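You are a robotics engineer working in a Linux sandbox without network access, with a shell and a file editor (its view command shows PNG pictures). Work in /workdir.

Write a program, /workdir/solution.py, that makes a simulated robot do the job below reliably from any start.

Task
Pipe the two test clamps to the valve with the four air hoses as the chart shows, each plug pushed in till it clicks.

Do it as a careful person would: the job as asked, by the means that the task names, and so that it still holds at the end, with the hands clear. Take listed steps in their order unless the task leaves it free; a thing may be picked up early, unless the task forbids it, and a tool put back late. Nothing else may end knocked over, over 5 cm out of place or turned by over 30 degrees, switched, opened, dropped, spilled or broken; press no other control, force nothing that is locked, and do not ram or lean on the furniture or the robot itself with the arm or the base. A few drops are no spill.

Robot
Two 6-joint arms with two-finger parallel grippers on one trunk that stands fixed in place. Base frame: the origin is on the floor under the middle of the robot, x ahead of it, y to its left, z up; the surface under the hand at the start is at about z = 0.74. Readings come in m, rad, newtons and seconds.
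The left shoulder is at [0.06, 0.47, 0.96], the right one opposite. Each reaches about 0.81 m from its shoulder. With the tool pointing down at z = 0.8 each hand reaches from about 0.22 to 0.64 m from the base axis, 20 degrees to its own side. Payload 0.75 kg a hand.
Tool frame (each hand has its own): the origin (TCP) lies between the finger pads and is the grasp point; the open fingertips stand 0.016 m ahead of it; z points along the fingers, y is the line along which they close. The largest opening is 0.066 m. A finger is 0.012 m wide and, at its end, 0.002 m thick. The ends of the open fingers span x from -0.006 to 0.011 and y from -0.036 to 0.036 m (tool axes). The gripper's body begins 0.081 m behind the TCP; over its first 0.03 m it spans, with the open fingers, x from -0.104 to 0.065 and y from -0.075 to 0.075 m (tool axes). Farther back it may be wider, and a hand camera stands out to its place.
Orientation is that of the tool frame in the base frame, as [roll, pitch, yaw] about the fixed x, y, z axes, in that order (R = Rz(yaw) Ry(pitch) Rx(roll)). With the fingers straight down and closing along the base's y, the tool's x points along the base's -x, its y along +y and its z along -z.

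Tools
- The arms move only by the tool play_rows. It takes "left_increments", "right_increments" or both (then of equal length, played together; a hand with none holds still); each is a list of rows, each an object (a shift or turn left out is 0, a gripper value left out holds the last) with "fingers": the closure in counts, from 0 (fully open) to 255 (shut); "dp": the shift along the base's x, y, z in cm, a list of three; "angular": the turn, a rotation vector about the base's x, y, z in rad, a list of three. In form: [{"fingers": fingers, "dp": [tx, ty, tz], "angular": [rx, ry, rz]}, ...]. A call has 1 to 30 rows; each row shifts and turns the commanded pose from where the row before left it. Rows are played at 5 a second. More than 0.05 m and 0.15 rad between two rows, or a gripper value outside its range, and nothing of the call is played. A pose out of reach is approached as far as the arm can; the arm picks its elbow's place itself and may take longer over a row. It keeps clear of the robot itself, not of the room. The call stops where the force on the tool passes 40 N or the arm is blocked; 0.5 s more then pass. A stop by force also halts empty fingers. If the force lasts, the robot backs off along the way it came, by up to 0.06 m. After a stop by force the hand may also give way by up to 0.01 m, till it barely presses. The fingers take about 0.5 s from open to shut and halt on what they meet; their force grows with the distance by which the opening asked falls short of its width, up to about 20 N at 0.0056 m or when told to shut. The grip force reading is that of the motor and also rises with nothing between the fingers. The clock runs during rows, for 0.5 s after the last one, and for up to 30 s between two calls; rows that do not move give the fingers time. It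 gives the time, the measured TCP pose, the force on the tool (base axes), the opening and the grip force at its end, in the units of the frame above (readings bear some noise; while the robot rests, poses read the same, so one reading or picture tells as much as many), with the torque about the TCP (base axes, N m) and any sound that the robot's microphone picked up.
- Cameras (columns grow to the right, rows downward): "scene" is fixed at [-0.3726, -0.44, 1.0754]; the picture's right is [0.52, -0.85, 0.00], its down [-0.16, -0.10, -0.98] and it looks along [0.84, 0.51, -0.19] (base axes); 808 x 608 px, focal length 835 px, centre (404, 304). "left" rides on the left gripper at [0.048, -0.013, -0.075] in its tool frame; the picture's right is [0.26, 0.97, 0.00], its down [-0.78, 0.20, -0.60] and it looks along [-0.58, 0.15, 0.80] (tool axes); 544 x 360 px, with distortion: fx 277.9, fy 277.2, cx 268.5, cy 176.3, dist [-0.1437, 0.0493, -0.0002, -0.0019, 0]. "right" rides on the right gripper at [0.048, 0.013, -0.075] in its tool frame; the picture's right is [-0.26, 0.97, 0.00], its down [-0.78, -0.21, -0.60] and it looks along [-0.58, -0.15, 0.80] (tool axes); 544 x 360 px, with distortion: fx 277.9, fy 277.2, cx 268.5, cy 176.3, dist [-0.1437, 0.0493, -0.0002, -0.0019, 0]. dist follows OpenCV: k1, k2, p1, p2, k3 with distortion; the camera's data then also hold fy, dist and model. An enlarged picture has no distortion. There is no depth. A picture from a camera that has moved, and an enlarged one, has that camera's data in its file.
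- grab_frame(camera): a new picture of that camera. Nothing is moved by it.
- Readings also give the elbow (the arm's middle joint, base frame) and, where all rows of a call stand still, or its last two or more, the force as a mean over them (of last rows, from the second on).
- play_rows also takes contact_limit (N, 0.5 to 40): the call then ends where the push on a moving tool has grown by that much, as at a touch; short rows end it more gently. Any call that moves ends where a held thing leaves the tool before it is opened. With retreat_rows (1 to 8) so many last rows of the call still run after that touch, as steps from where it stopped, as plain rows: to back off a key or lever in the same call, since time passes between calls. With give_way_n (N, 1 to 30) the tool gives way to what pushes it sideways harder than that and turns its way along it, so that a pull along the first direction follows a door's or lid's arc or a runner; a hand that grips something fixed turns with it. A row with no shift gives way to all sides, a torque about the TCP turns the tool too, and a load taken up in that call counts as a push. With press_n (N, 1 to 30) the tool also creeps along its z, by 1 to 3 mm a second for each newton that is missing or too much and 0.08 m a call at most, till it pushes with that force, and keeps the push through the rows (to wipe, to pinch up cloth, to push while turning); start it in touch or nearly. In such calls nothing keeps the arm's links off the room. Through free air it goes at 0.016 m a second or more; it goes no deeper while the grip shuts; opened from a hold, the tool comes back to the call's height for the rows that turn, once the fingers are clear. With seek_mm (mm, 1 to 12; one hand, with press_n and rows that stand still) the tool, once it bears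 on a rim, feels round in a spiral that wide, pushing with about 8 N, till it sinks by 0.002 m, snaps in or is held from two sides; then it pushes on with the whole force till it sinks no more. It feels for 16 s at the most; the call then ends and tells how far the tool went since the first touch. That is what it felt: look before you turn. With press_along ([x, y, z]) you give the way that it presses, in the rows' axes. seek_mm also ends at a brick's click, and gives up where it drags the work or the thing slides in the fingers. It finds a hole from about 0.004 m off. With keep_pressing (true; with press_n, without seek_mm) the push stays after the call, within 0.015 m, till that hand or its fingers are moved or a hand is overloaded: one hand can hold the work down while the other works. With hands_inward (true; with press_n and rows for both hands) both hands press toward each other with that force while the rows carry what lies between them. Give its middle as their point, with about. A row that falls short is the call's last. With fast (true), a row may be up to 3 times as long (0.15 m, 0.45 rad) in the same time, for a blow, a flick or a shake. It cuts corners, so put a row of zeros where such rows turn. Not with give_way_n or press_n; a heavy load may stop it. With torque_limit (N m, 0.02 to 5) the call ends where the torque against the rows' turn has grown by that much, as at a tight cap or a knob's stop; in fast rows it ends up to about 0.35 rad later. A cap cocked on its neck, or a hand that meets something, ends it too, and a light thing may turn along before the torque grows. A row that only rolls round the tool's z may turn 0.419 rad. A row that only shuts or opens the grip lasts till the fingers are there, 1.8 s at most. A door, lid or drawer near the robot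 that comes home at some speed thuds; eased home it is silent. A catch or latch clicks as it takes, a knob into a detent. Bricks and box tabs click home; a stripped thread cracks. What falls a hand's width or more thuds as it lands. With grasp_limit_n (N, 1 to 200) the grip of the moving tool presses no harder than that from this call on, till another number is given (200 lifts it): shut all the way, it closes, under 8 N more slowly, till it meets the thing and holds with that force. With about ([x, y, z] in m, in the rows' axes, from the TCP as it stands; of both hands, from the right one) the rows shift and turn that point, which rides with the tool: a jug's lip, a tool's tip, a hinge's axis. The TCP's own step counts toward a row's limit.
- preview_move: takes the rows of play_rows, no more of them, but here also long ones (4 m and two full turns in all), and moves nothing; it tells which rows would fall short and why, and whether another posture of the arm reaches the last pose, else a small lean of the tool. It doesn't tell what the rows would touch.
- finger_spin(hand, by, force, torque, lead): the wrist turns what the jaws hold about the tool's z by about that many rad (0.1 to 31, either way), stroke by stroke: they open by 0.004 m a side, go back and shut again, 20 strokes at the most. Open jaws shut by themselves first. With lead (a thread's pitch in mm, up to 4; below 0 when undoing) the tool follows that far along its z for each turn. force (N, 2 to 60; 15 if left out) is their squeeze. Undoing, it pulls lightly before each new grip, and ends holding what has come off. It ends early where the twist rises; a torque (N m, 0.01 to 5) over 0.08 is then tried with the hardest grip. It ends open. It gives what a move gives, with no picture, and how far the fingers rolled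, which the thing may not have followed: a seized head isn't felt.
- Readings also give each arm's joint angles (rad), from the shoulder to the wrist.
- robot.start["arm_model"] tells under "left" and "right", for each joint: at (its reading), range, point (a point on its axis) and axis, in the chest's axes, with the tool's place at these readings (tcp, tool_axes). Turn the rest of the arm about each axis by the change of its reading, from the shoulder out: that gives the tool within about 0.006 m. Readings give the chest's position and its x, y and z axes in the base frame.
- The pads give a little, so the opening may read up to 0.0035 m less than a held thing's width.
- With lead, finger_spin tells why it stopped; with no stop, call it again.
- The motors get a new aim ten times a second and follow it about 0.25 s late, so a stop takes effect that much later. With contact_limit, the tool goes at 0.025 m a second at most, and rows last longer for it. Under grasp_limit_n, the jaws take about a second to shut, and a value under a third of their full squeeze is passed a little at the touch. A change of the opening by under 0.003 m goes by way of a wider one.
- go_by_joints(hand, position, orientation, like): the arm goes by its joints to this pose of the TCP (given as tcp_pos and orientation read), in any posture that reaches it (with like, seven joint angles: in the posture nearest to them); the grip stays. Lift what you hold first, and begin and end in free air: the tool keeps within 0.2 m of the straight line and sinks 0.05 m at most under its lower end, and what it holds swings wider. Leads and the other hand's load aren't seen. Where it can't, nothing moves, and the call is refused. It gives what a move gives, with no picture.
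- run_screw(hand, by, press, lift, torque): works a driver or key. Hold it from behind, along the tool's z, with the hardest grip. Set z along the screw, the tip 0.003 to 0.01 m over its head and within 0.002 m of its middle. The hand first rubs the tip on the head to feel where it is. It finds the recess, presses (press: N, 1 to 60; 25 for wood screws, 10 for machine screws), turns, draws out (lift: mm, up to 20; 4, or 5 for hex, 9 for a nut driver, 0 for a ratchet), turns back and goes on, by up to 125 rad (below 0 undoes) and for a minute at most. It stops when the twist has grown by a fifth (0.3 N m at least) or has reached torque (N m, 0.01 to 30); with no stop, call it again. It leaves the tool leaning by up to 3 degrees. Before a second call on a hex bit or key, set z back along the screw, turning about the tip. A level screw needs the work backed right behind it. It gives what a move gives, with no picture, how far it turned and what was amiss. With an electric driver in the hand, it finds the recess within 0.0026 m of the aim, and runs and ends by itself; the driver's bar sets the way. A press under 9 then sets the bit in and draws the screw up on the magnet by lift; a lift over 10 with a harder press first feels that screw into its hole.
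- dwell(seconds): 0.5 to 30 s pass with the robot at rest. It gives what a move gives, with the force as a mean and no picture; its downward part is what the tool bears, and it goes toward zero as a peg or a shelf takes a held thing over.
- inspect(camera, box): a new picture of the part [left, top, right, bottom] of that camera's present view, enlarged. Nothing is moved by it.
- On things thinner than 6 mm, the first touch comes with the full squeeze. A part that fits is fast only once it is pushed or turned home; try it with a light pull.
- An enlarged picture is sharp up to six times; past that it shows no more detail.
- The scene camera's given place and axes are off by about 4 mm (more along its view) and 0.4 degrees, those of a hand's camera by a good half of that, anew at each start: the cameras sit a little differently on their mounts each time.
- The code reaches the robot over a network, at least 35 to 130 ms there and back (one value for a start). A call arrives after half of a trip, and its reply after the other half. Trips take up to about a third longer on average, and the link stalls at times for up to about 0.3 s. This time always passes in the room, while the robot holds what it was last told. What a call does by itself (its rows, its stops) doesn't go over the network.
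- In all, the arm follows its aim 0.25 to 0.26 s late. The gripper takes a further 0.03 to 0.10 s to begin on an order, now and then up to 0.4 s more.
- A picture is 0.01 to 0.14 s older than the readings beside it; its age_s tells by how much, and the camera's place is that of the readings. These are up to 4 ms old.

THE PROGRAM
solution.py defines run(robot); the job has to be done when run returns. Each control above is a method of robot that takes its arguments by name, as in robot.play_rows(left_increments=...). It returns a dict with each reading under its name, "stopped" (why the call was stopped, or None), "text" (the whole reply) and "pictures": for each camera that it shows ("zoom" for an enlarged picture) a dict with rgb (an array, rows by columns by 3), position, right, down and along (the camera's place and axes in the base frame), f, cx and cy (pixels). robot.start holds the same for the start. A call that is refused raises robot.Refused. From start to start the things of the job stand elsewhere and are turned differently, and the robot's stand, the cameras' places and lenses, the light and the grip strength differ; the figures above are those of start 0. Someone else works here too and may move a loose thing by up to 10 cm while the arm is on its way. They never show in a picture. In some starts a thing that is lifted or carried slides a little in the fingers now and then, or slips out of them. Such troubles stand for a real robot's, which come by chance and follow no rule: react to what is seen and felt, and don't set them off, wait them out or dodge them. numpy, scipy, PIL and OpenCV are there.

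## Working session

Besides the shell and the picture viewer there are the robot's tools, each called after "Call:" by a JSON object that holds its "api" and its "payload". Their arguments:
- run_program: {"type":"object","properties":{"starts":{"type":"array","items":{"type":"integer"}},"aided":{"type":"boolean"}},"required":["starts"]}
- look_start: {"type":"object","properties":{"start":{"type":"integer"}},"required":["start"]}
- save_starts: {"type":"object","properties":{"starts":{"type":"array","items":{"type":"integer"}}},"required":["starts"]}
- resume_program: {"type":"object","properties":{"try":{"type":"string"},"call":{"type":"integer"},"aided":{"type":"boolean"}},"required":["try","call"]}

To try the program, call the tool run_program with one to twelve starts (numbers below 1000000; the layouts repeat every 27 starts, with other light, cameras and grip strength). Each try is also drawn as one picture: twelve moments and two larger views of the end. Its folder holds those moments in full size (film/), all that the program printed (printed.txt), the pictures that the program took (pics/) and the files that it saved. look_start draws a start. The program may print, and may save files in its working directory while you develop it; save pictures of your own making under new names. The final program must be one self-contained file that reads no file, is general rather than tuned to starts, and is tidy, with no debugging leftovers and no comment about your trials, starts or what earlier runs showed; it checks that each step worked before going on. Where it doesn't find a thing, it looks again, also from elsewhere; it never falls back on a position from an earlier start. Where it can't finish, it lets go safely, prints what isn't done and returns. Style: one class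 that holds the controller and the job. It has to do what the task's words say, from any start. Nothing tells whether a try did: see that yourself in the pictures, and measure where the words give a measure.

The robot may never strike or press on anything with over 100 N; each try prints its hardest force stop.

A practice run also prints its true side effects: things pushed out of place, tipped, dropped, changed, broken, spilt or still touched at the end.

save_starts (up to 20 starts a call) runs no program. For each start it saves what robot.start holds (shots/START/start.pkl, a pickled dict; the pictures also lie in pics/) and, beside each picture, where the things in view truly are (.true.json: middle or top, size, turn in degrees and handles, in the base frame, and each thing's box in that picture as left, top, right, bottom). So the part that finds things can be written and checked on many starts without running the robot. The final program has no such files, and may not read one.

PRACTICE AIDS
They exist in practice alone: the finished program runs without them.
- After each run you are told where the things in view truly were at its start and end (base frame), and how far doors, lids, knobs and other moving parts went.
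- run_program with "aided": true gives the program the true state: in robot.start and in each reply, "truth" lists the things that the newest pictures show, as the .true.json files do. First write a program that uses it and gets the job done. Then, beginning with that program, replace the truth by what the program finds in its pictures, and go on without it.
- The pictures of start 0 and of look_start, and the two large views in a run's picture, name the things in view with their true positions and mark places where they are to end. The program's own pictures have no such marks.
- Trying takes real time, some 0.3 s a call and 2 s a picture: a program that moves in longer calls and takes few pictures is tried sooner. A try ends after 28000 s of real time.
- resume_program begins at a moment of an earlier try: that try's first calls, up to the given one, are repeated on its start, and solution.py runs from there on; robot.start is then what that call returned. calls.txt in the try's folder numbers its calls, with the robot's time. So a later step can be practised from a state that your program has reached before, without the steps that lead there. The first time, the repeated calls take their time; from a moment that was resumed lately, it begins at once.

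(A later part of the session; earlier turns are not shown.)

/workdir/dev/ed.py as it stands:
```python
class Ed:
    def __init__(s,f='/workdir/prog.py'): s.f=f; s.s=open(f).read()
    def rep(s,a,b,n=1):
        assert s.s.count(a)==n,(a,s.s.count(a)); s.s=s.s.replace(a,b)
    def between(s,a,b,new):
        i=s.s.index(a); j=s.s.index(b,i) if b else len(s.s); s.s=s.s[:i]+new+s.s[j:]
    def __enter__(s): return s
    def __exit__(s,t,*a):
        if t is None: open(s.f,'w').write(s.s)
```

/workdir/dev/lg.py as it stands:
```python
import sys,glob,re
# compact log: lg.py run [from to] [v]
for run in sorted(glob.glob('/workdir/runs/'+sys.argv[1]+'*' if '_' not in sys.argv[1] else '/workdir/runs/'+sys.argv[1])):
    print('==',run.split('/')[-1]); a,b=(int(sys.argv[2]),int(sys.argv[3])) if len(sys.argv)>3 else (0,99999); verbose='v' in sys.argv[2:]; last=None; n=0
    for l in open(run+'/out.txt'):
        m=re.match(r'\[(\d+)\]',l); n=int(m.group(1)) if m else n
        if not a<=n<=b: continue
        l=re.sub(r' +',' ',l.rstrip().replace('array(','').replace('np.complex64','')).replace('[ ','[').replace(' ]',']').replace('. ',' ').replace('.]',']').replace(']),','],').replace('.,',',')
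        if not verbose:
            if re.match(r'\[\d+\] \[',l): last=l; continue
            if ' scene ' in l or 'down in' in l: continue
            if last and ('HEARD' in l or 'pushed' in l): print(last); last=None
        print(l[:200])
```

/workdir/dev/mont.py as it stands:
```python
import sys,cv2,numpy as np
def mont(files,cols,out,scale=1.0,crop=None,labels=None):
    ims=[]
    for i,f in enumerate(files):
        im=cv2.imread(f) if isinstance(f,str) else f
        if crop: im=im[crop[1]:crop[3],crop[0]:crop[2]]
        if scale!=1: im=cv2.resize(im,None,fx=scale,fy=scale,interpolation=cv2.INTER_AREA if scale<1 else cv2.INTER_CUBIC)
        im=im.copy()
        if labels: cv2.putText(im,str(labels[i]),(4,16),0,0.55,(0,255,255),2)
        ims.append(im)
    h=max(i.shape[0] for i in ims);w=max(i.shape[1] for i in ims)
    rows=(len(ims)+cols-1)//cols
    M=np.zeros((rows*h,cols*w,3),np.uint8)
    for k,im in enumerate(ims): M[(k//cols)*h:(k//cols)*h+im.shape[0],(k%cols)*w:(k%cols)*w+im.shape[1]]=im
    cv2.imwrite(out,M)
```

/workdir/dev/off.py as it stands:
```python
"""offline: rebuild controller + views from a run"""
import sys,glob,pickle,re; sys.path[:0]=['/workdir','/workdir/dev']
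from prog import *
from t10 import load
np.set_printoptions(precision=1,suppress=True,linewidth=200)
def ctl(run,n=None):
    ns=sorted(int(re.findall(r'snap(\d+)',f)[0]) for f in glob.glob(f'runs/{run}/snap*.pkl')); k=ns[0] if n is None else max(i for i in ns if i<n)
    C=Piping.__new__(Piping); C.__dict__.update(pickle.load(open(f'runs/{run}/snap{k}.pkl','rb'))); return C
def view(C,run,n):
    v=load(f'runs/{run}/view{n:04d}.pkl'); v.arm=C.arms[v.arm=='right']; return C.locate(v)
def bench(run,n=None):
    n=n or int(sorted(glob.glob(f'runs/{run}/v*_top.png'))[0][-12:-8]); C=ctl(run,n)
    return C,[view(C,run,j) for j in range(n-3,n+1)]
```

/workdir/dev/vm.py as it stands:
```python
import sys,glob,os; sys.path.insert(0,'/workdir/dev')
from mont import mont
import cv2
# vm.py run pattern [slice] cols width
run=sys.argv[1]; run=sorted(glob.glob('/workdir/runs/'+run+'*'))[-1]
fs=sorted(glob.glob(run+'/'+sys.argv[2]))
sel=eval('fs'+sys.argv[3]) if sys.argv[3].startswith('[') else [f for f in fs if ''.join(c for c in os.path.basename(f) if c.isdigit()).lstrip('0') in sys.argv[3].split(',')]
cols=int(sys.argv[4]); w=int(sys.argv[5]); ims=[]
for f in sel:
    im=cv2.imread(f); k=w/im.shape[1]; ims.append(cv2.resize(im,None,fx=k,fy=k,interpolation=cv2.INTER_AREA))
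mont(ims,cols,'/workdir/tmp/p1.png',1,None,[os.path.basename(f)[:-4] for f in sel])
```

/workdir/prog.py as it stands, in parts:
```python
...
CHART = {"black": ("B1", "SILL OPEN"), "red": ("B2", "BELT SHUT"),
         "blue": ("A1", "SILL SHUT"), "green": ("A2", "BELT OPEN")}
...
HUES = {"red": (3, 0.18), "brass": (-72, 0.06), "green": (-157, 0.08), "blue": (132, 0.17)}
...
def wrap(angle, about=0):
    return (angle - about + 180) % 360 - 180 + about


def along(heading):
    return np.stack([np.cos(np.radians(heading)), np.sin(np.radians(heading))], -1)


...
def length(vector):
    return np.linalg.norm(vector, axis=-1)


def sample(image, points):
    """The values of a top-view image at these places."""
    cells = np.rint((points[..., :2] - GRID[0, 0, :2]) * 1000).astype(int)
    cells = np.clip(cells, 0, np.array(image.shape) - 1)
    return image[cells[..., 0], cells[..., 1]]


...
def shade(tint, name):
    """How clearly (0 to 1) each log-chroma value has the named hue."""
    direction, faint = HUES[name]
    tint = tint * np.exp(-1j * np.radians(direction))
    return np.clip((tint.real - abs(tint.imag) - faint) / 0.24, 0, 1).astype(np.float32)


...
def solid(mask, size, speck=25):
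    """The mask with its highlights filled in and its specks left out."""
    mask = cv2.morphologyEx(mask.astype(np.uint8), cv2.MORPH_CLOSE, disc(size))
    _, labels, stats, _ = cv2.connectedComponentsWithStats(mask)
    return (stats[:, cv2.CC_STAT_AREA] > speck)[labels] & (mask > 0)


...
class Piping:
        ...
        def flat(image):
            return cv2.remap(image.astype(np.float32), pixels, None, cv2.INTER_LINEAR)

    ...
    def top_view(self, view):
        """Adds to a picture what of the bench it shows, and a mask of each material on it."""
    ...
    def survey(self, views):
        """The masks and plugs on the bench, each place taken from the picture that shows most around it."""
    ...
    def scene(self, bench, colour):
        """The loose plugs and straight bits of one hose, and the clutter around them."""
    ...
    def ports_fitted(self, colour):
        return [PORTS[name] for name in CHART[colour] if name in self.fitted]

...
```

View /workdir/tmp/p1.png

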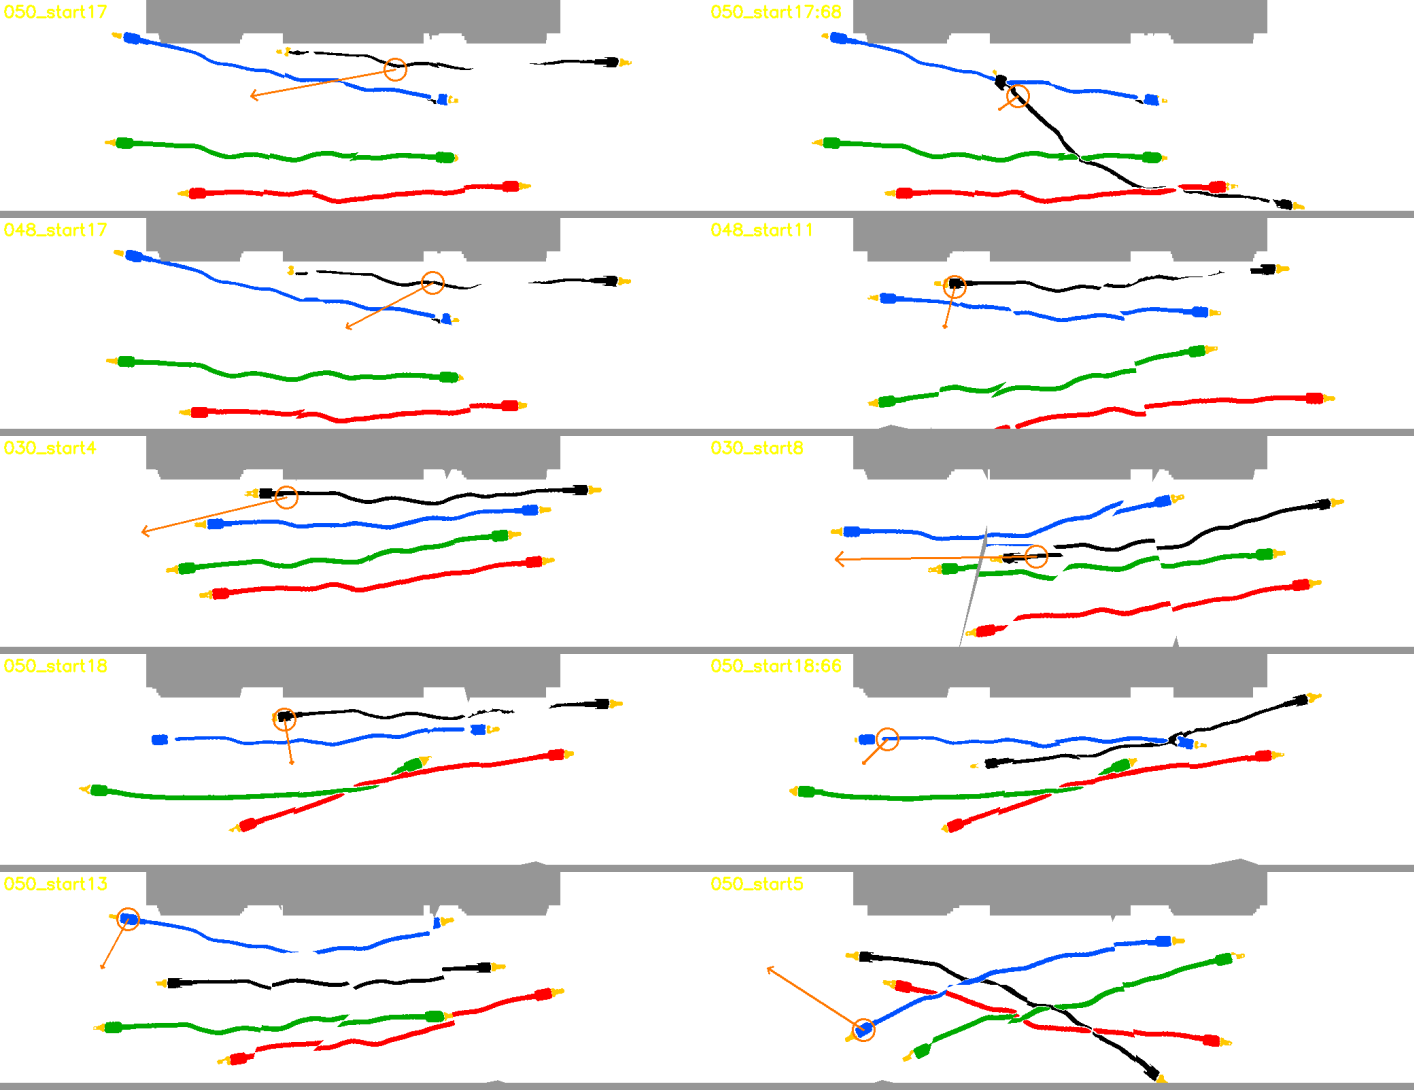

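```bash
cd /workdir && cat > dev/t20.py <<'EOF'
from off import *
from mont import mont
ims=[]
for a in sys.argv[1:]:
    run,n=a.split(':'); n=int(n); C=ctl(run,n+1); v=view(C,run,n); C.top_view(v)
    b=shade(v.tint,'brass')
    ims+=[np.ascontiguousarray(v.rgb[...,::-1]),cv2.cvtColor((b*255).astype(np.uint8),cv2.COLOR_GRAY2BGR)]
    print(a,v.arm.bench,[(p.colour,p.place[:2]*1000) for p in v.plugs])
mont(ims,2,'tmp/p1.png',1.25)
EOF
python3 dev/t20.py 050_start18:35 050_start17:35
```

```text
050_start18:35 (0.025005542-0.11299276j) [('black', array([-31., 100.])), ('red', array([-191.,  155.])), ('green', array([-102.,  -89.]))]
050_start17:35 (0.09092395-0.17644972j) [('red', array([-224.,  230.])), ('blue', array([  4., 325.])), ('green', array([-171., -135.]))]
```

View /workdir/tmp/p1.png

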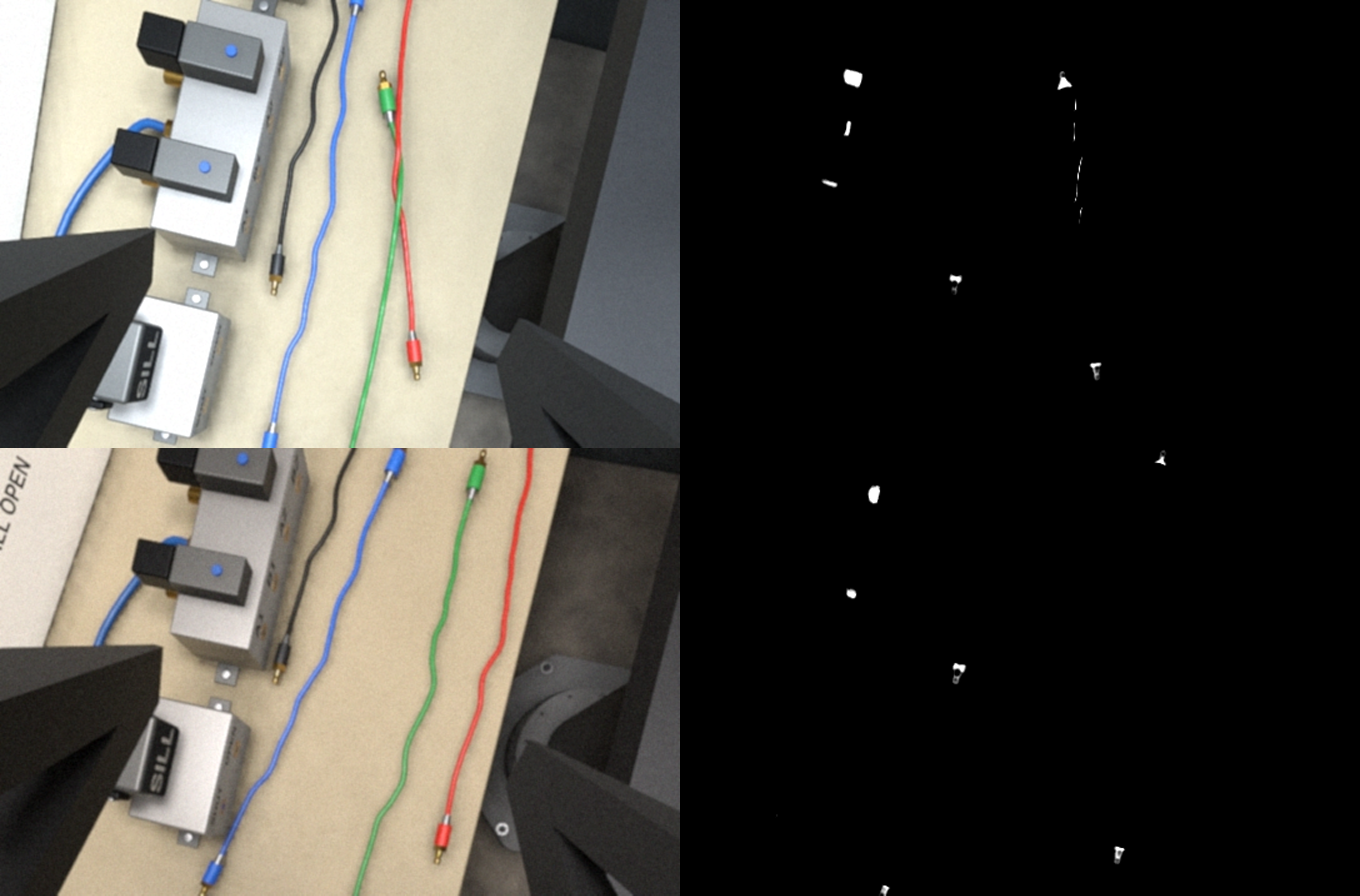

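```bash
cd /workdir && python3 dev/t20.py 050_start18:36 050_start18:63
```

```text
050_start18:36 (0.025005542-0.11299276j) [('red', array([-191.,  157.])), ('green', array([-140.,  374.]))]
050_start18:63 (0.025005542-0.11299276j) [('black', array([-100.,  100.])), ('red', array([-192.,  155.])), ('green', array([-104.,  -88.]))]
```

View /workdir/tmp/p1.png

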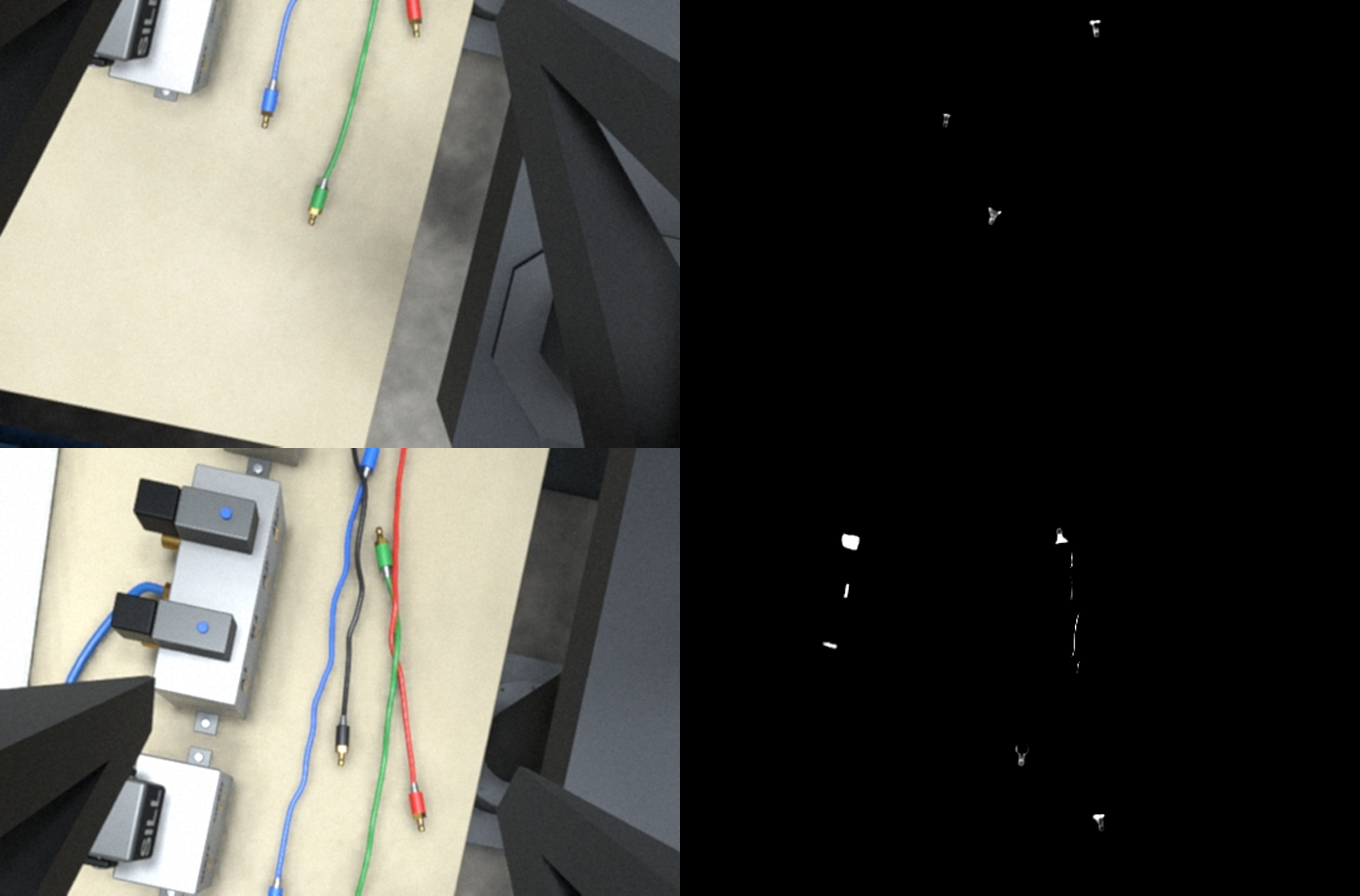

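```bash
cd /workdir && cat > dev/t21.py <<'EOF'
"""plug detection statistics over stored overview pictures"""
from off import *
import time
from multiprocessing import Pool
def one(a):
    run,n=a; C,vs=bench(run,n); C.edge=-.25; out=[]
    truth={}
    for v in vs:
        for t in v.truth:
            if 'plug' in t['name']: truth[tuple(t['centre'])]=(t['name'].split()[0],(np.array(t['centre'])-C.origin)@C.frame,t['yaw']+90)
    B=C.survey(vs); margin=np.max([cv2.distanceTransform(v.seen.astype(np.uint8),cv2.DIST_L2,3) for v in vs],0); N=0; done=[]
    for c,p,h in truth.values():
        if any(c==c2 and length(p-p2)<.01 for c2,p2 in done): continue
        done.append((c,p))
        if p[2]<.014 and p[2]>0 and sample(margin,p)>12 and sample(margin,p[:2]+.022*along(h))>3 and sample(margin,p[:2]-.022*along(h))>3:
            N+=1; m=[q for q in B.plugs if q.colour==c and length(q.place[:2]-p[:2])<.025]
            if not m: out.append(('miss',run,n,c,(p[:2]*1000).round()))
            elif abs(wrap(2*(m[0].heading-h)))>50: out.append(('head',run,n,c,(p[:2]*1000).round()))
    for c in CHART:
        if len(C.ports_fitted(c))==2: continue
        for q in C.scene(B,c).plugs:
            if not any(c==c2 and length(q.place[:2]-p[:2])<.03 for c2,p in done): out.append(('false',run,n,c,(q.place[:2]*1000).round(),round(q.score,2)))
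    return N,out
if __name__=='__main__':
    jobs=[]
    for r in sorted(sum([glob.glob('runs/'+p+'*') for p in sys.argv[1:]],[])):
        fs=sorted(glob.glob(r+'/v*_top.png')); jobs+=[(r[5:],int(f[-12:-8])) for f in fs[:7:2]]
    R=Pool(2).map(one,jobs); print(len(jobs),sum(r[0] for r in R))
    for r in R:
        for o in r[1]: print(*o)
EOF
time python3 dev/t21.py 050 048 035
```

```text
68 343
miss 035_start7 34 black [ -3. 130.]
miss 035_start7 160 black [ -3. 130.]
miss 035_start9 144 black [-116. -215.]
miss 048_start12 324 green [-10. 643.]
miss 050_start13 244 black [ -80. -192.]
miss 050_start13 359 black [ -80. -192.]
miss 050_start17 38 black [-17.  87.]
miss 050_start17 99 blue [ -88. -138.]
miss 050_start18 38 blue [-71. 290.]
miss 050_start18 324 red [-197.  160.]
real	0m49.691s
user	1m33.281s
sys	0m2.861s
```

```bash
cd /workdir/dev && cat > e9.py <<'EOF'
from ed import Ed
with Ed() as e:
    e.rep('''        view.masks = {name: solid(view.seen & (flat(shade(view.tint, name)) > 0.3), 3) for name in HUES}
''','''        view.masks = {name: solid(view.seen & (flat(shade(view.tint, name)) > 0.3), 3) for name in HUES}
        view.masks["brass"] = solid(view.seen & (flat(shade(view.tint, "brass")) > 0.15), 5, 12)
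''')
EOF
python3 e9.py; cd ..; python3 dev/t21.py 050 048 035
```

```text
68 343
false 035_start5 250 green [-142.   42.] 1.38
miss 035_start7 34 black [ -3. 130.]
miss 035_start7 160 black [ -3. 130.]
miss 035_start9 144 black [-116. -215.]
miss 048_start12 324 green [-10. 643.]
miss 050_start13 244 black [ -80. -192.]
miss 050_start13 359 black [ -80. -192.]
miss 050_start17 38 black [-17.  87.]
miss 050_start17 99 blue [ -88. -138.]
miss 050_start18 324 red [-197.  160.]
```

```bash
cd /workdir && sed -i "s/            elif abs(wrap(2/            elif m[0].score<1.7: out.append(('low',run,n,c,(p[:2]*1000).round(),round(m[0].score,2)))\n            elif abs(wrap(2/" dev/t21.py && python3 dev/t21.py 050 048 035 | grep low
```

```text
low 035_start5 356 red [-98. 236.] 1.69
low 050_start17 275 blue [ -88. -121.] 1.56
low 050_start5 133 black [-219. -114.] 1.62
```

Call:
{"api": "run_program", "payload": {"starts": [17,19,22,23,24,25], "aided": true}}

```text
start 17: the program ran to its end; ended at 685 s after 565 calls; force stops 0; side effects: none; picture: runs/051_start17/film.png
truly, at the start (base frame, m): blue air hose middle [0.487, 0.109, 0.743]; blue hose plug middle [0.538, 0.342, 0.747], turned -12.0 degrees; blue hose plug middle [0.447, -0.126, 0.747], turned 169.0 degrees; black air hose middle [0.503, -0.138, 0.743]; black hose plug middle [0.517, 0.1, 0.747], turned -2.0 degrees; black hose plug middle [0.501, -0.376, 0.747], turned 178.0 degrees; green air hose middle [0.367, 0.114, 0.743]; green hose plug middle [0.383, 0.352, 0.747], turned -2.0 degrees; green hose plug middle [0.363, -0.124, 0.747], turned 178.0 degrees; red air hose middle [0.309, 0.008, 0.743]; red hose plug middle [0.31, 0.246, 0.747], turned 1.0 degrees;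 red hose plug middle [0.318, -0.23, 0.747], turned -179.0 degrees
truly, at the end (base frame, m): blue air hose middle [0.4, 0.174, 0.763]; blue hose plug middle [0.521, 0.085, 0.78], turned -90.0 degrees; blue hose plug middle [0.521, 0.265, 0.78], turned -90.0 degrees; black air hose middle [0.4, 0.121, 0.759]; black hose plug middle [0.521, 0.035, 0.779], turned -89.0 degrees; black hose plug middle [0.521, 0.205, 0.779], turned -91.0 degrees; green air hose middle [0.406, -0.129, 0.765]; green hose plug middle [0.521, -0.245, 0.78], turned -90.0 degrees; green hose plug middle [0.521, -0.015, 0.78], turned -90.0 degrees; red air hose middle [0.398, -0.127, 0.76]; red hose plug middle [0.521, -0.185, 0.78], turned -88.0 degrees; red hose plug middle [0.521, -0.065, 0.78], turned -90.0 degrees
All eight plugs have clicked in.
fitted 8

start 19: the program ran to its end; ended at 679 s after 556 calls; force stops 0; side effects: none; picture: runs/051_start19/film.png
truly, at the start (base frame, m): blue air hose middle [0.483, 0.002, 0.743]; blue hose plug middle [0.505, 0.239, 0.747], turned -4.0 degrees; blue hose plug middle [0.472, -0.235, 0.747], turned 176.0 degrees; black air hose middle [0.435, -0.13, 0.744]; black hose plug middle [0.486, 0.1, 0.754], turned -17.0 degrees; black hose plug middle [0.428, -0.366, 0.747], turned -179.0 degrees; green air hose middle [0.402, -0.022, 0.743]; green hose plug middle [0.426, 0.214, 0.747], turned -8.0 degrees; green hose plug middle [0.394, -0.26, 0.747], turned 176.0 degrees; red air hose middle [0.331, 0.049, 0.743]; red hose plug middle [0.312, 0.287, 0.747], turned 6.0 degrees; red hose plug middle [0.36, -0.187, 0.747], turned -174.0 degrees
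truly, at the end (base frame, m): blue air hose middle [0.402, 0.17, 0.765]; blue hose plug middle [0.521, 0.085, 0.78], turned 90.0 degrees; blue hose plug middle [0.521, 0.265, 0.78], turned -173.0 degrees; black air hose middle [0.4, 0.12, 0.759]; black hose plug middle [0.521, 0.035, 0.78], turned -90.0 degrees; black hose plug middle [0.521, 0.205, 0.779], turned -92.0 degrees; green air hose middle [0.406, -0.13, 0.765]; green hose plug middle [0.521, -0.245, 0.78], turned -90.0 degrees; green hose plug middle [0.521, -0.015, 0.78], turned -89.0 degrees; red air hose middle [0.398, -0.124, 0.76]; red hose plug middle [0.521, -0.185, 0.78], turned -90.0 degrees; red hose plug middle [0.521, -0.065, 0.78], turned -91.0 degrees
All eight plugs have clicked in.
fitted 8

start 22: the program ran to its end; ended at 788 s after 626 calls; force stops 0; side effects: none; picture: runs/051_start22/film.png
truly, at the start (base frame, m): blue air hose middle [0.385, 0.158, 0.743]; blue hose plug middle [0.415, 0.394, 0.747], turned -6.0 degrees; blue hose plug middle [0.365, -0.079, 0.747], turned 174.0 degrees; black air hose middle [0.301, -0.026, 0.743]; black hose plug middle [0.305, 0.212, 0.747], turned 1.0 degrees; black hose plug middle [0.309, -0.264, 0.747], turned -180.0 degrees; green air hose middle [0.231, 0.088, 0.743]; green hose plug middle [0.227, 0.325, 0.747], turned -2.0 degrees; green hose plug middle [0.253, -0.149, 0.747], turned 179.0 degrees; red air hose middle [0.208, -0.065, 0.745]; red hose plug middle [0.261, 0.163, 0.748], turned -21.0 degrees; red hose plug middle [0.231, -0.296, 0.747], turned -164.0 degrees
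truly, at the end (base frame, m): blue air hose middle [0.301, 0.222, 0.761]; blue hose plug middle [0.421, 0.315, 0.78], turned -90.0 degrees; blue hose plug middle [0.421, 0.135, 0.78], turned -90.0 degrees; black air hose middle [0.3, 0.171, 0.759]; black hose plug middle [0.421, 0.085, 0.78], turned -90.0 degrees; black hose plug middle [0.421, 0.256, 0.78], turned -91.0 degrees; green air hose middle [0.306, -0.078, 0.765]; green hose plug middle [0.421, -0.195, 0.78], turned -89.0 degrees; green hose plug middle [0.421, 0.035, 0.78], turned -89.0 degrees; red air hose middle [0.298, -0.071, 0.76]; red hose plug middle [0.421, -0.135, 0.78], turned -89.0 degrees; red hose plug middle [0.421, -0.014, 0.78], turned -92.0 degrees
Setback: the left fingers do not hold what they should.
Setback: the left fingers do not hold what they should.
Setback: the left fingers do not hold what they should.
All eight plugs have clicked in.
fitted 8

start 23: the program ran to its end; ended at 634 s after 497 calls; force stops 0; side effects: none; picture: runs/051_start23/film.png
truly, at the start (base frame, m): blue air hose middle [0.393, 0.071, 0.743]; blue hose plug middle [0.387, 0.309, 0.747], turned 3.0 degrees; blue hose plug middle [0.41, -0.167, 0.747], turned -177.0 degrees; black air hose middle [0.351, -0.06, 0.743]; black hose plug middle [0.368, 0.178, 0.747], turned -3.0 degrees; black hose plug middle [0.346, -0.298, 0.747], turned 177.0 degrees; green air hose middle [0.305, 0.092, 0.743]; green hose plug middle [0.29, 0.33, 0.747], turned 5.0 degrees; green hose plug middle [0.332, -0.144, 0.747], turned -175.0 degrees; red air hose middle [0.265, 0.024, 0.743]; red hose plug middle [0.257, 0.262, 0.747], turned 3.0 degrees; red hose plug middle [0.283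, -0.214, 0.747], turned -177.0 degrees
truly, at the end (base frame, m): blue air hose middle [0.351, 0.173, 0.76]; blue hose plug middle [0.471, 0.085, 0.78], turned -90.0 degrees; blue hose plug middle [0.471, 0.265, 0.78], turned -91.0 degrees; black air hose middle [0.35, 0.121, 0.762]; black hose plug middle [0.471, 0.035, 0.78], turned -90.0 degrees; black hose plug middle [0.471, 0.205, 0.78], turned -90.0 degrees; green air hose middle [0.356, -0.13, 0.765]; green hose plug middle [0.471, -0.245, 0.78], turned -89.0 degrees; green hose plug middle [0.471, -0.015, 0.78], turned -90.0 degrees; red air hose middle [0.348, -0.126, 0.76]; red hose plug middle [0.471, -0.186, 0.78], turned -88.0 degrees; red hose plug middle [0.471, -0.065, 0.78], turned -90.0 degrees
All eight plugs have clicked in.
fitted 8

start 24: the program ran to its end; ended at 972 s after 752 calls; force stops 0; side effects: none; picture: runs/051_start24/film.png
truly, at the start (base frame, m): blue air hose middle [0.497, 0.027, 0.743]; blue hose plug middle [0.482, 0.264, 0.747], turned 5.0 degrees; blue hose plug middle [0.522, -0.21, 0.747], turned -175.0 degrees; black air hose middle [0.4, -0.009, 0.743]; black hose plug middle [0.399, 0.228, 0.747], turned -5.0 degrees; black hose plug middle [0.435, -0.244, 0.747], turned -172.0 degrees; green air hose middle [0.457, 0.085, 0.743]; green hose plug middle [0.444, 0.322, 0.747], turned 5.0 degrees; green hose plug middle [0.497, -0.149, 0.747], turned -168.0 degrees; red air hose middle [0.347, 0.02, 0.743]; red hose plug middle [0.354, 0.258, 0.747], turned 0.0 degrees; red hose plug middle [0.352, -0.218, 0.747], turned 180.0 degrees
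truly, at the end (base frame, m): blue air hose middle [0.414, 0.203, 0.789]; blue hose plug middle [0.521, 0.136, 0.78], turned 91.0 degrees; blue hose plug middle [0.521, 0.315, 0.78], turned 90.0 degrees; black air hose middle [0.401, 0.172, 0.759]; black hose plug middle [0.521, 0.085, 0.78], turned -90.0 degrees; black hose plug middle [0.521, 0.255, 0.779], turned -91.0 degrees; green air hose middle [0.406, -0.078, 0.766]; green hose plug middle [0.521, -0.195, 0.78], turned -90.0 degrees; green hose plug middle [0.521, 0.034, 0.78], turned -88.0 degrees; red air hose middle [0.399, -0.082, 0.76]; red hose plug middle [0.521, -0.135, 0.78], turned -89.0 degrees; red hose plug middle [0.521, -0.015, 0.78], turned -90.0 degrees
Setback: the right camera does not find the ports.
Setback: the left fingers do not hold what they should.
Setback: the left fingers do not hold what they should.
All eight plugs have clicked in.
fitted 8

start 25: the program ran to its end; ended at 617 s after 485 calls; force stops 0; side effects: none; picture: runs/051_start25/film.png
truly, at the start (base frame, m): blue air hose middle [0.33, 0.041, 0.752]; blue hose plug middle [0.246, 0.26, 0.747], turned -153.0 degrees; blue hose plug middle [0.361, -0.193, 0.748], turned 3.0 degrees; black air hose middle [0.299, -0.137, 0.743]; black hose plug middle [0.327, 0.1, 0.747], turned -5.0 degrees; black hose plug middle [0.283, -0.374, 0.747], turned 175.0 degrees; green air hose middle [0.378, 0.076, 0.743]; green hose plug middle [0.347, 0.312, 0.747], turned 8.0 degrees; green hose plug middle [0.421, -0.159, 0.747], turned -172.0 degrees; red hose plug middle [0.214, -0.252, 0.747], turned -179.0 degrees
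truly, at the end (base frame, m): blue air hose middle [0.302, 0.124, 0.764]; blue hose plug middle [0.421, 0.035, 0.78], turned 89.0 degrees; blue hose plug middle [0.421, 0.215, 0.779], turned 77.0 degrees; black air hose middle [0.3, 0.073, 0.759]; black hose plug middle [0.421, -0.015, 0.779], turned -90.0 degrees; black hose plug middle [0.421, 0.156, 0.78], turned -92.0 degrees; green air hose middle [0.307, -0.18, 0.76]; green hose plug middle [0.421, -0.295, 0.78], turned -90.0 degrees; green hose plug middle [0.421, -0.065, 0.78], turned -90.0 degrees; red air hose middle [0.202, -0.014, 0.743]; red hose plug middle [0.214, -0.252, 0.748], turned -178.0 degrees
Setback: the red hose offers no hold.
Setback: the red hose offers no hold.
Setback: the red hose offers no hold.
Setback: the red hose offers no hold.
Setback: the red hose offers no hold.
Traceback (most recent call last):
  File "/workdir/dev/tracer.py", line 147, in main
    script(C) if script else C.work()
                             ~~~~~~^^
  File "/workdir/prog.py", line 1121, in work
    self.pipe()
    ~~~~~~~~~^^
  File "/workdir/prog.py", line 1115, in pipe
    self.recover()
    ~~~~~~~~~~~~^^
  File "/workdir/dev/tracer.py", line 126, in recover
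    if s._setbacks>=CAP: raise SystemError('cap')
                         ^^^^^^^^^^^^^^^^^^^^^^^^
SystemError: cap
```

```bash
cd /workdir; python3 dev/sm.py 051; grep -h "rig \[" runs/051*/out.txt | cut -c1-50; python3 dev/vm.py 051_start25 'v*top.png' '[0:1]' 1 1000; cp tmp/p1.png tmp/p2.png;  python3 dev/vm.py 051_start22 'v*top.png' '[0:8]' 2 700
```

```text
051_start17 38:~black 67:~blue 95:B2 (13,-1) 157:BELTSHUT (16,-2) 212:A2 (13,-3) 274:BELTOPEN (15,1) 327:B1 (15,1) 390:SILLOPEN (15,-1) 443:A1 (14,-6) 508:SILLSHUT ? (16,-2) END fitted 8 t 685.1 real 1034
051_start19 38:B2 (15,6) 102:BELTSHUT (14,-4) 155:B1 (18,3) 222:SILLOPEN (13,0) 276:~blue 308:A1 ? ? HANGS (15,-2) 385:SILLSHUT (15,-3) 439:A2 (15,4) 504:BELTOPEN (16,-1) END fitted 8 t 679.0 real 1035
051_start22 38:B1 (14,-2) 99:SILLOPEN (16,-6) 150:~red 177:B2 (13,-2) 238:BELTSHUT (15,0) 290:A1 (17,0) 355:~blue !left fingers do not hold what they should') 382:~blue !left fingers do not hold what they should') 409:~blue !left fingers do not hold what they should') 434:~blue 461:SILLSHUT (15,0) 513:A2 (12,-3) 571:BELTOPEN (15,-2) END fitted 8 t 787.5 real 1188
051_start23 38:B2 (14,2) 101:BELTSHUT (15,-3) 153:A1 (13,-3) 213:SILLSHUT (14,-1) 265:B1 (13,-3) 326:SILLOPEN (14,-3) 380:A2 (14,-4) 445:BELTOPEN (14,3) END fitted 8 t 633.7 real 991
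051_start24 !right camera does not find the ports') 75:B1 (15,2) 136:SILLOPEN (13,-6) 190:~blue 218:B2 FAIL(0,-5) (10,-4) 298:BELTSHUT (13,-2) 348:~blue !left fingers do not hold what they should') 374:~green 407:~blue 433:A2 (11,0) 492:BELTOPEN (15,-4) 548:A1 HANGS HANGS HANGS HANGS (18,3) 640:~blue !left fingers do not hold what they should') 667:~blue 695:SILLSHUT (16,-2) END fitted 8 t 972.0 real 1457
051_start25 38:~red !red hose offers no hold') 44:~black 71:~red !red hose offers no hold') 77:~green 104:~red !red hose offers no hold') 110:B1 (14,-2) 170:SILLOPEN (14,-4) 218:~red !red hose offers no hold') 224:A2 (15,1) 288:BELTOPEN (14,-1) 338:~blue 367:A1 ? (22,-2) 433:SILLSHUT (15,-4) 485:~red !red hose offers no hold') if s._setbacks>=CAP: raise SystemError('cap') SystemError: cap
[34] rig [533.3  10.8 739.8] 0.2 edge -0.253 [arra
[34] rig [534.    4.9 739.7] -0.2 edge -0.25 [arra
[34] rig [434.3  59.  739.8] 0.1 edge -0.252 [arra
[34] rig [483.3  12.  740.5] 0.2 edge -0.25 [array
[71] rig [530.4  69.  738.9] 0.9 edge -0.251 [arra
[34] rig [427.4 -37.2 740.2] 0.8 edge -0.255 [arra
```

View /workdir/tmp/p1.png

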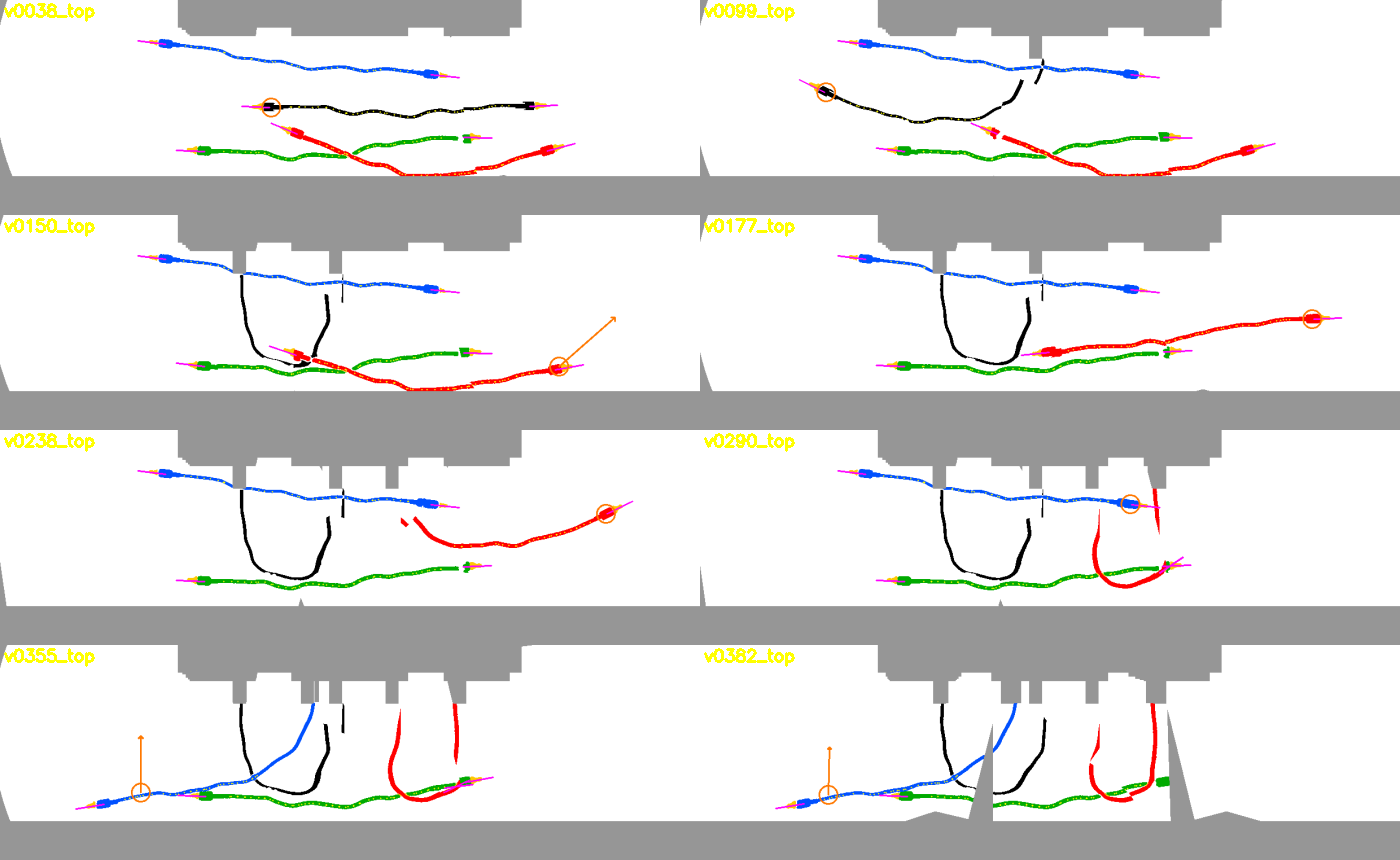

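View /workdir/runs/051_start25/film.png

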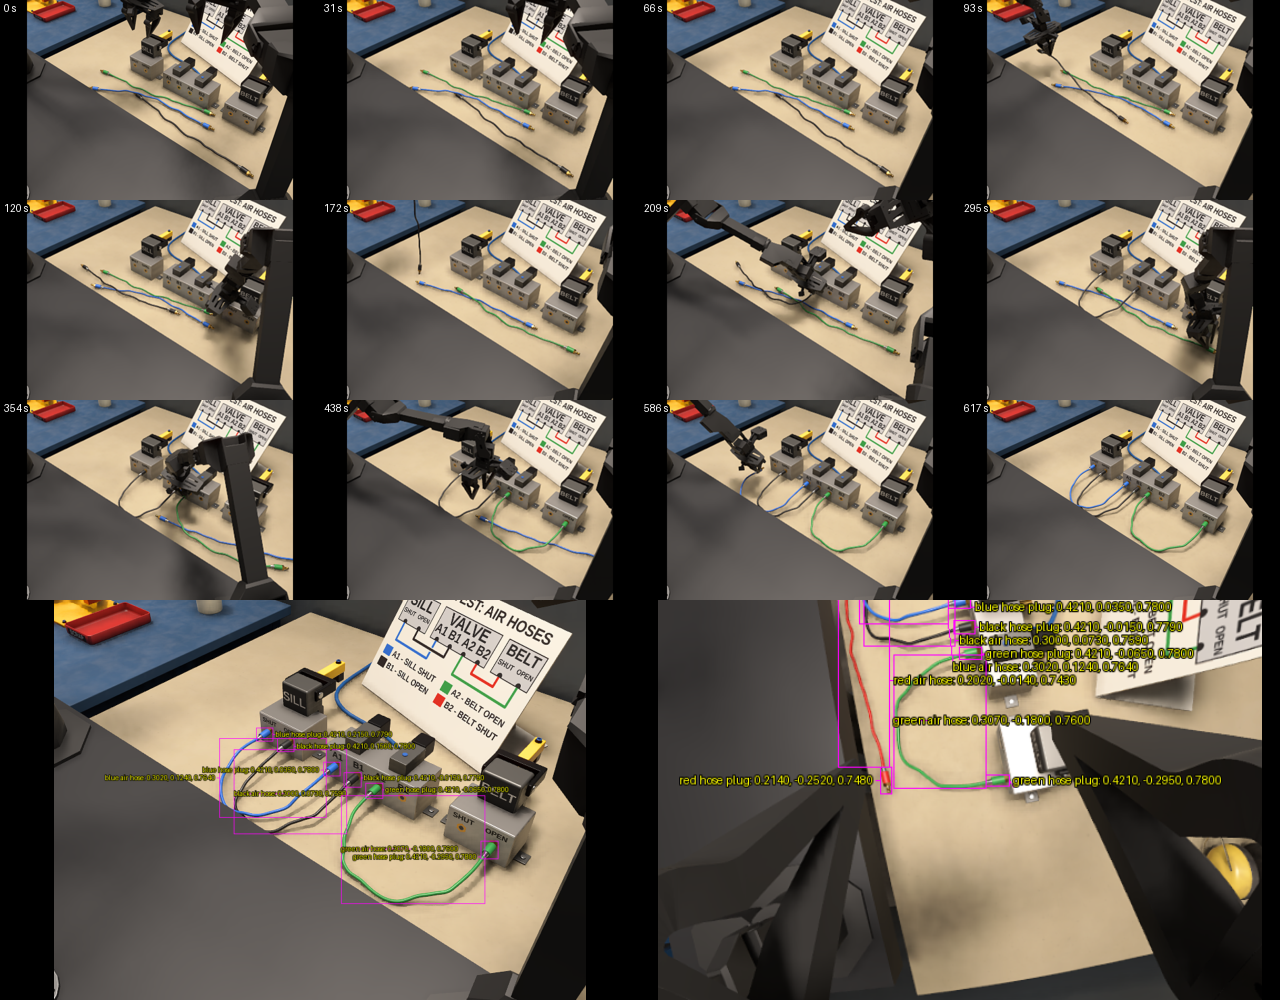

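```bash
cd /workdir && python3 dev/lg.py 051_start22 355 461 | cut -c1-230 | grep -v "scene \|ROUND"; python3 dev/lg.py 051_start24 348 374 | cut -c1-230 | grep -v "scene \|ROUND"; python3 dev/lg.py 051_start24 640 667 | cut -c1-230 | grep -v "scene \|ROUND"; grep "scene red" runs/051_start25/out.txt | head -2;  ls runs/051_start25/pics | head -5; ls shots/25/pics; python3 - <<'EOF'
import sys; sys.path[:0]=['/workdir','/workdir/dev']
from off import *
from mont import mont
C=ctl('051_start25'); ims=[]
for n in (35,37):
    v=view(C,'051_start25',n); ims.append(np.ascontiguousarray(v.rgb[...,::-1]))
ims.append(cv2.imread('shots/25/pics/000_scene.png')[::2,::2].copy())
mont([np.uint8(255*(i/255)**.6) for i in ims],3,'tmp/p1.png',1)
EOF
```

```text
== 051_start22
[355] under green {'red'}
[355] ATTEMPT shift ['blue']
[355] end [-221 436 7.5]
[355] tow plan left r 0.0033 [-201 370.5 17.8 281.2 0 -20] open 16 cost 2.78 -> [-100 370 21.8 -90 0 0] 1.1
[355] take left 0.0033 [-201 370.5 17.8 281.2 0 -20] cost 2.78
[360] close [-198.8 373.8 17.8 280.9 0 -20] open 16 cost 2.78
[371] RECOVER RuntimeError('the left fingers do not hold what they should')
[371] let go left [-194.3 373.9 21.4 -79.5 0.3 -18.9] gap 0.0
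[382] under green {'red'}
[382] ATTEMPT shift ['blue']
[382] end [-220 436 7.5]
[382] tow plan left r 0.0033 [-204.8 392.9 18.8 283.5 -20 -20] open 16 cost 3.28 -> [-120 390 22.8 -90 -20 0] 1.2
[382] take left 0.0033 [-204.8 392.9 18.8 283.5 -20 -20] cost 3.28
[387] close [-203.2 394.5 18.8 284.1 -20 -20] open 16 cost 3.28
[398] RECOVER RuntimeError('the left fingers do not hold what they should')
[398] let go left [-197.6 391.7 21.2 -75.9 -19.2 -18.8] gap 0.0
[409] under green {'red'}
[409] ATTEMPT shift ['blue']
[409] end [-221 436 7.5]
[409] tow plan left r 0.0033 [-198 331.9 17.8 83.6 0 20] open 16 cost 2.78 -> [-120 330 21.8 90 0 0] 1.0
[409] take left 0.0033 [-198 331.9 17.8 83.6 0 20] cost 2.78
[413] close [-197.2 330.8 17.8 81.4 0 20] open 16 cost 2.78
[424] RECOVER RuntimeError('the left fingers do not hold what they should')
[424] let go left [-193.7 329.4 21.6 81.2 -0 19.1] gap 0.0
[434] under green {'red'}
[434] ATTEMPT shift ['blue']
[434] end [-220 436 7.5]
[434] tow plan left r 0.0033 [-186.3 236.3 17.1 104.9 0 10] open 15 cost 1.44 -> [-120 250 21.1 90 0 0] 1.1
[434] take left 0.0033 [-186.3 236.3 17.1 104.9 0 10] cost 1.44
[438] close [-185.5 235.5 17.2 101.8 0 10] open 16 cost 1.44
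[450] taken err [2.6 -1.1 5.4 -0.1 -0.7 -0.8] gap 4.8 grip 30.2
[452] let go left [-122.2 251.9 20.9 90.3 0.1 0.3] gap 4.8
[461] under green {'red'}
[461] ATTEMPT plug_in ['blue', 'SILL SHUT']
[461] take left 0.0075 [-102.7 431.9 17 72 25 0] cost 0.0
== 051_start24
[348] under blue {'black', 'red'}
[348] under green {'blue', 'black', 'red'}
[348] ATTEMPT shift ['blue']
[348] end [-106 180 7.5]
[348] tow plan left r 0.0033 [-122.7 132.1 16 293.6 0 0] open 16 cost 1.0 -> [-80 230 20 -90 0 0] 3.0
[348] take left 0.0033 [-122.7 132.1 16 293.6 0 0] cost 1.0
[353] close [-121.4 136.9 16 293.2 0 0] open 16 cost 1.0
[363] RECOVER RuntimeError('the left fingers do not hold what they should')
[363] let go left [-118.9 132.7 25.5 -67 1.4 0.6] gap 0.0
[374] under blue {'red'}
[374] under green {'blue', 'black', 'red'}
[374] ATTEMPT shift ['green']
[374] end [-37.9 -211.2 3.3]
[374] tow plan right r 0.0033 [-49.7 -166.4 18 100.1 -20 -10] open 14 cost 2.44 -> [-100 -230 22 115 -20 0] 1.6
[374] take right 0.0033 [-49.7 -166.4 18 100.1 -20 -10] cost 2.44
== 051_start24
[640] ATTEMPT shift ['blue']
[640] end [-482 15 3.3]
[640] tow plan left r 0.0033 [-206.6 -15.4 16 353.2 0 0] open 16 cost 1.0 -> [-140 210 20 -90 0 0] 1.3
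[640] take left 0.0033 [-206.6 -15.4 16 353.2 0 0] cost 1.0
[644] close [-210.8 2.2 16 6.4 0 0] open 16 cost 1.0
[646] close [-207.4 1.9 16 5.2 0 0] open 16 cost 1.0
[657] RECOVER RuntimeError('the left fingers do not hold what they should')
[657] let go left [-206.3 0.2 21 5.5 0.2 -0.1] gap 2.2
[667] ATTEMPT shift ['blue']
[667] end [-481.2 -44.9 3.3]
[667] tow plan left r 0.0033 [-238 -7 16 8.9 0 0] open 16 cost 1.0 -> [-140 230 20 -90 0 0] 1.4
[667] take left 0.0033 [-238 -7 16 8.9 0 0] cost 1.0
[38]   scene red 4 [(array([-229.,  258.]), 88, 2.44), (array([-222., -203.]), -88, 2.39)] 55 | true [(-218, 264, 7, 91), (-216, -212, 7, -89)]
[44]   scene red 4 [(array([-229.,  258.]), 88, 2.5), (array([-222., -201.]), -88, 2.44)] 39 | true [(-218, 264, 7, 91), (-216, -212, 7, -89)]
000_left.json
000_left.png
000_right.json
000_right.png
000_scene.json
000_left.json
000_left.png
000_left.true.json
000_right.json
000_right.png
000_right.true.json
000_scene.json
000_scene.png
000_scene.true.json
```

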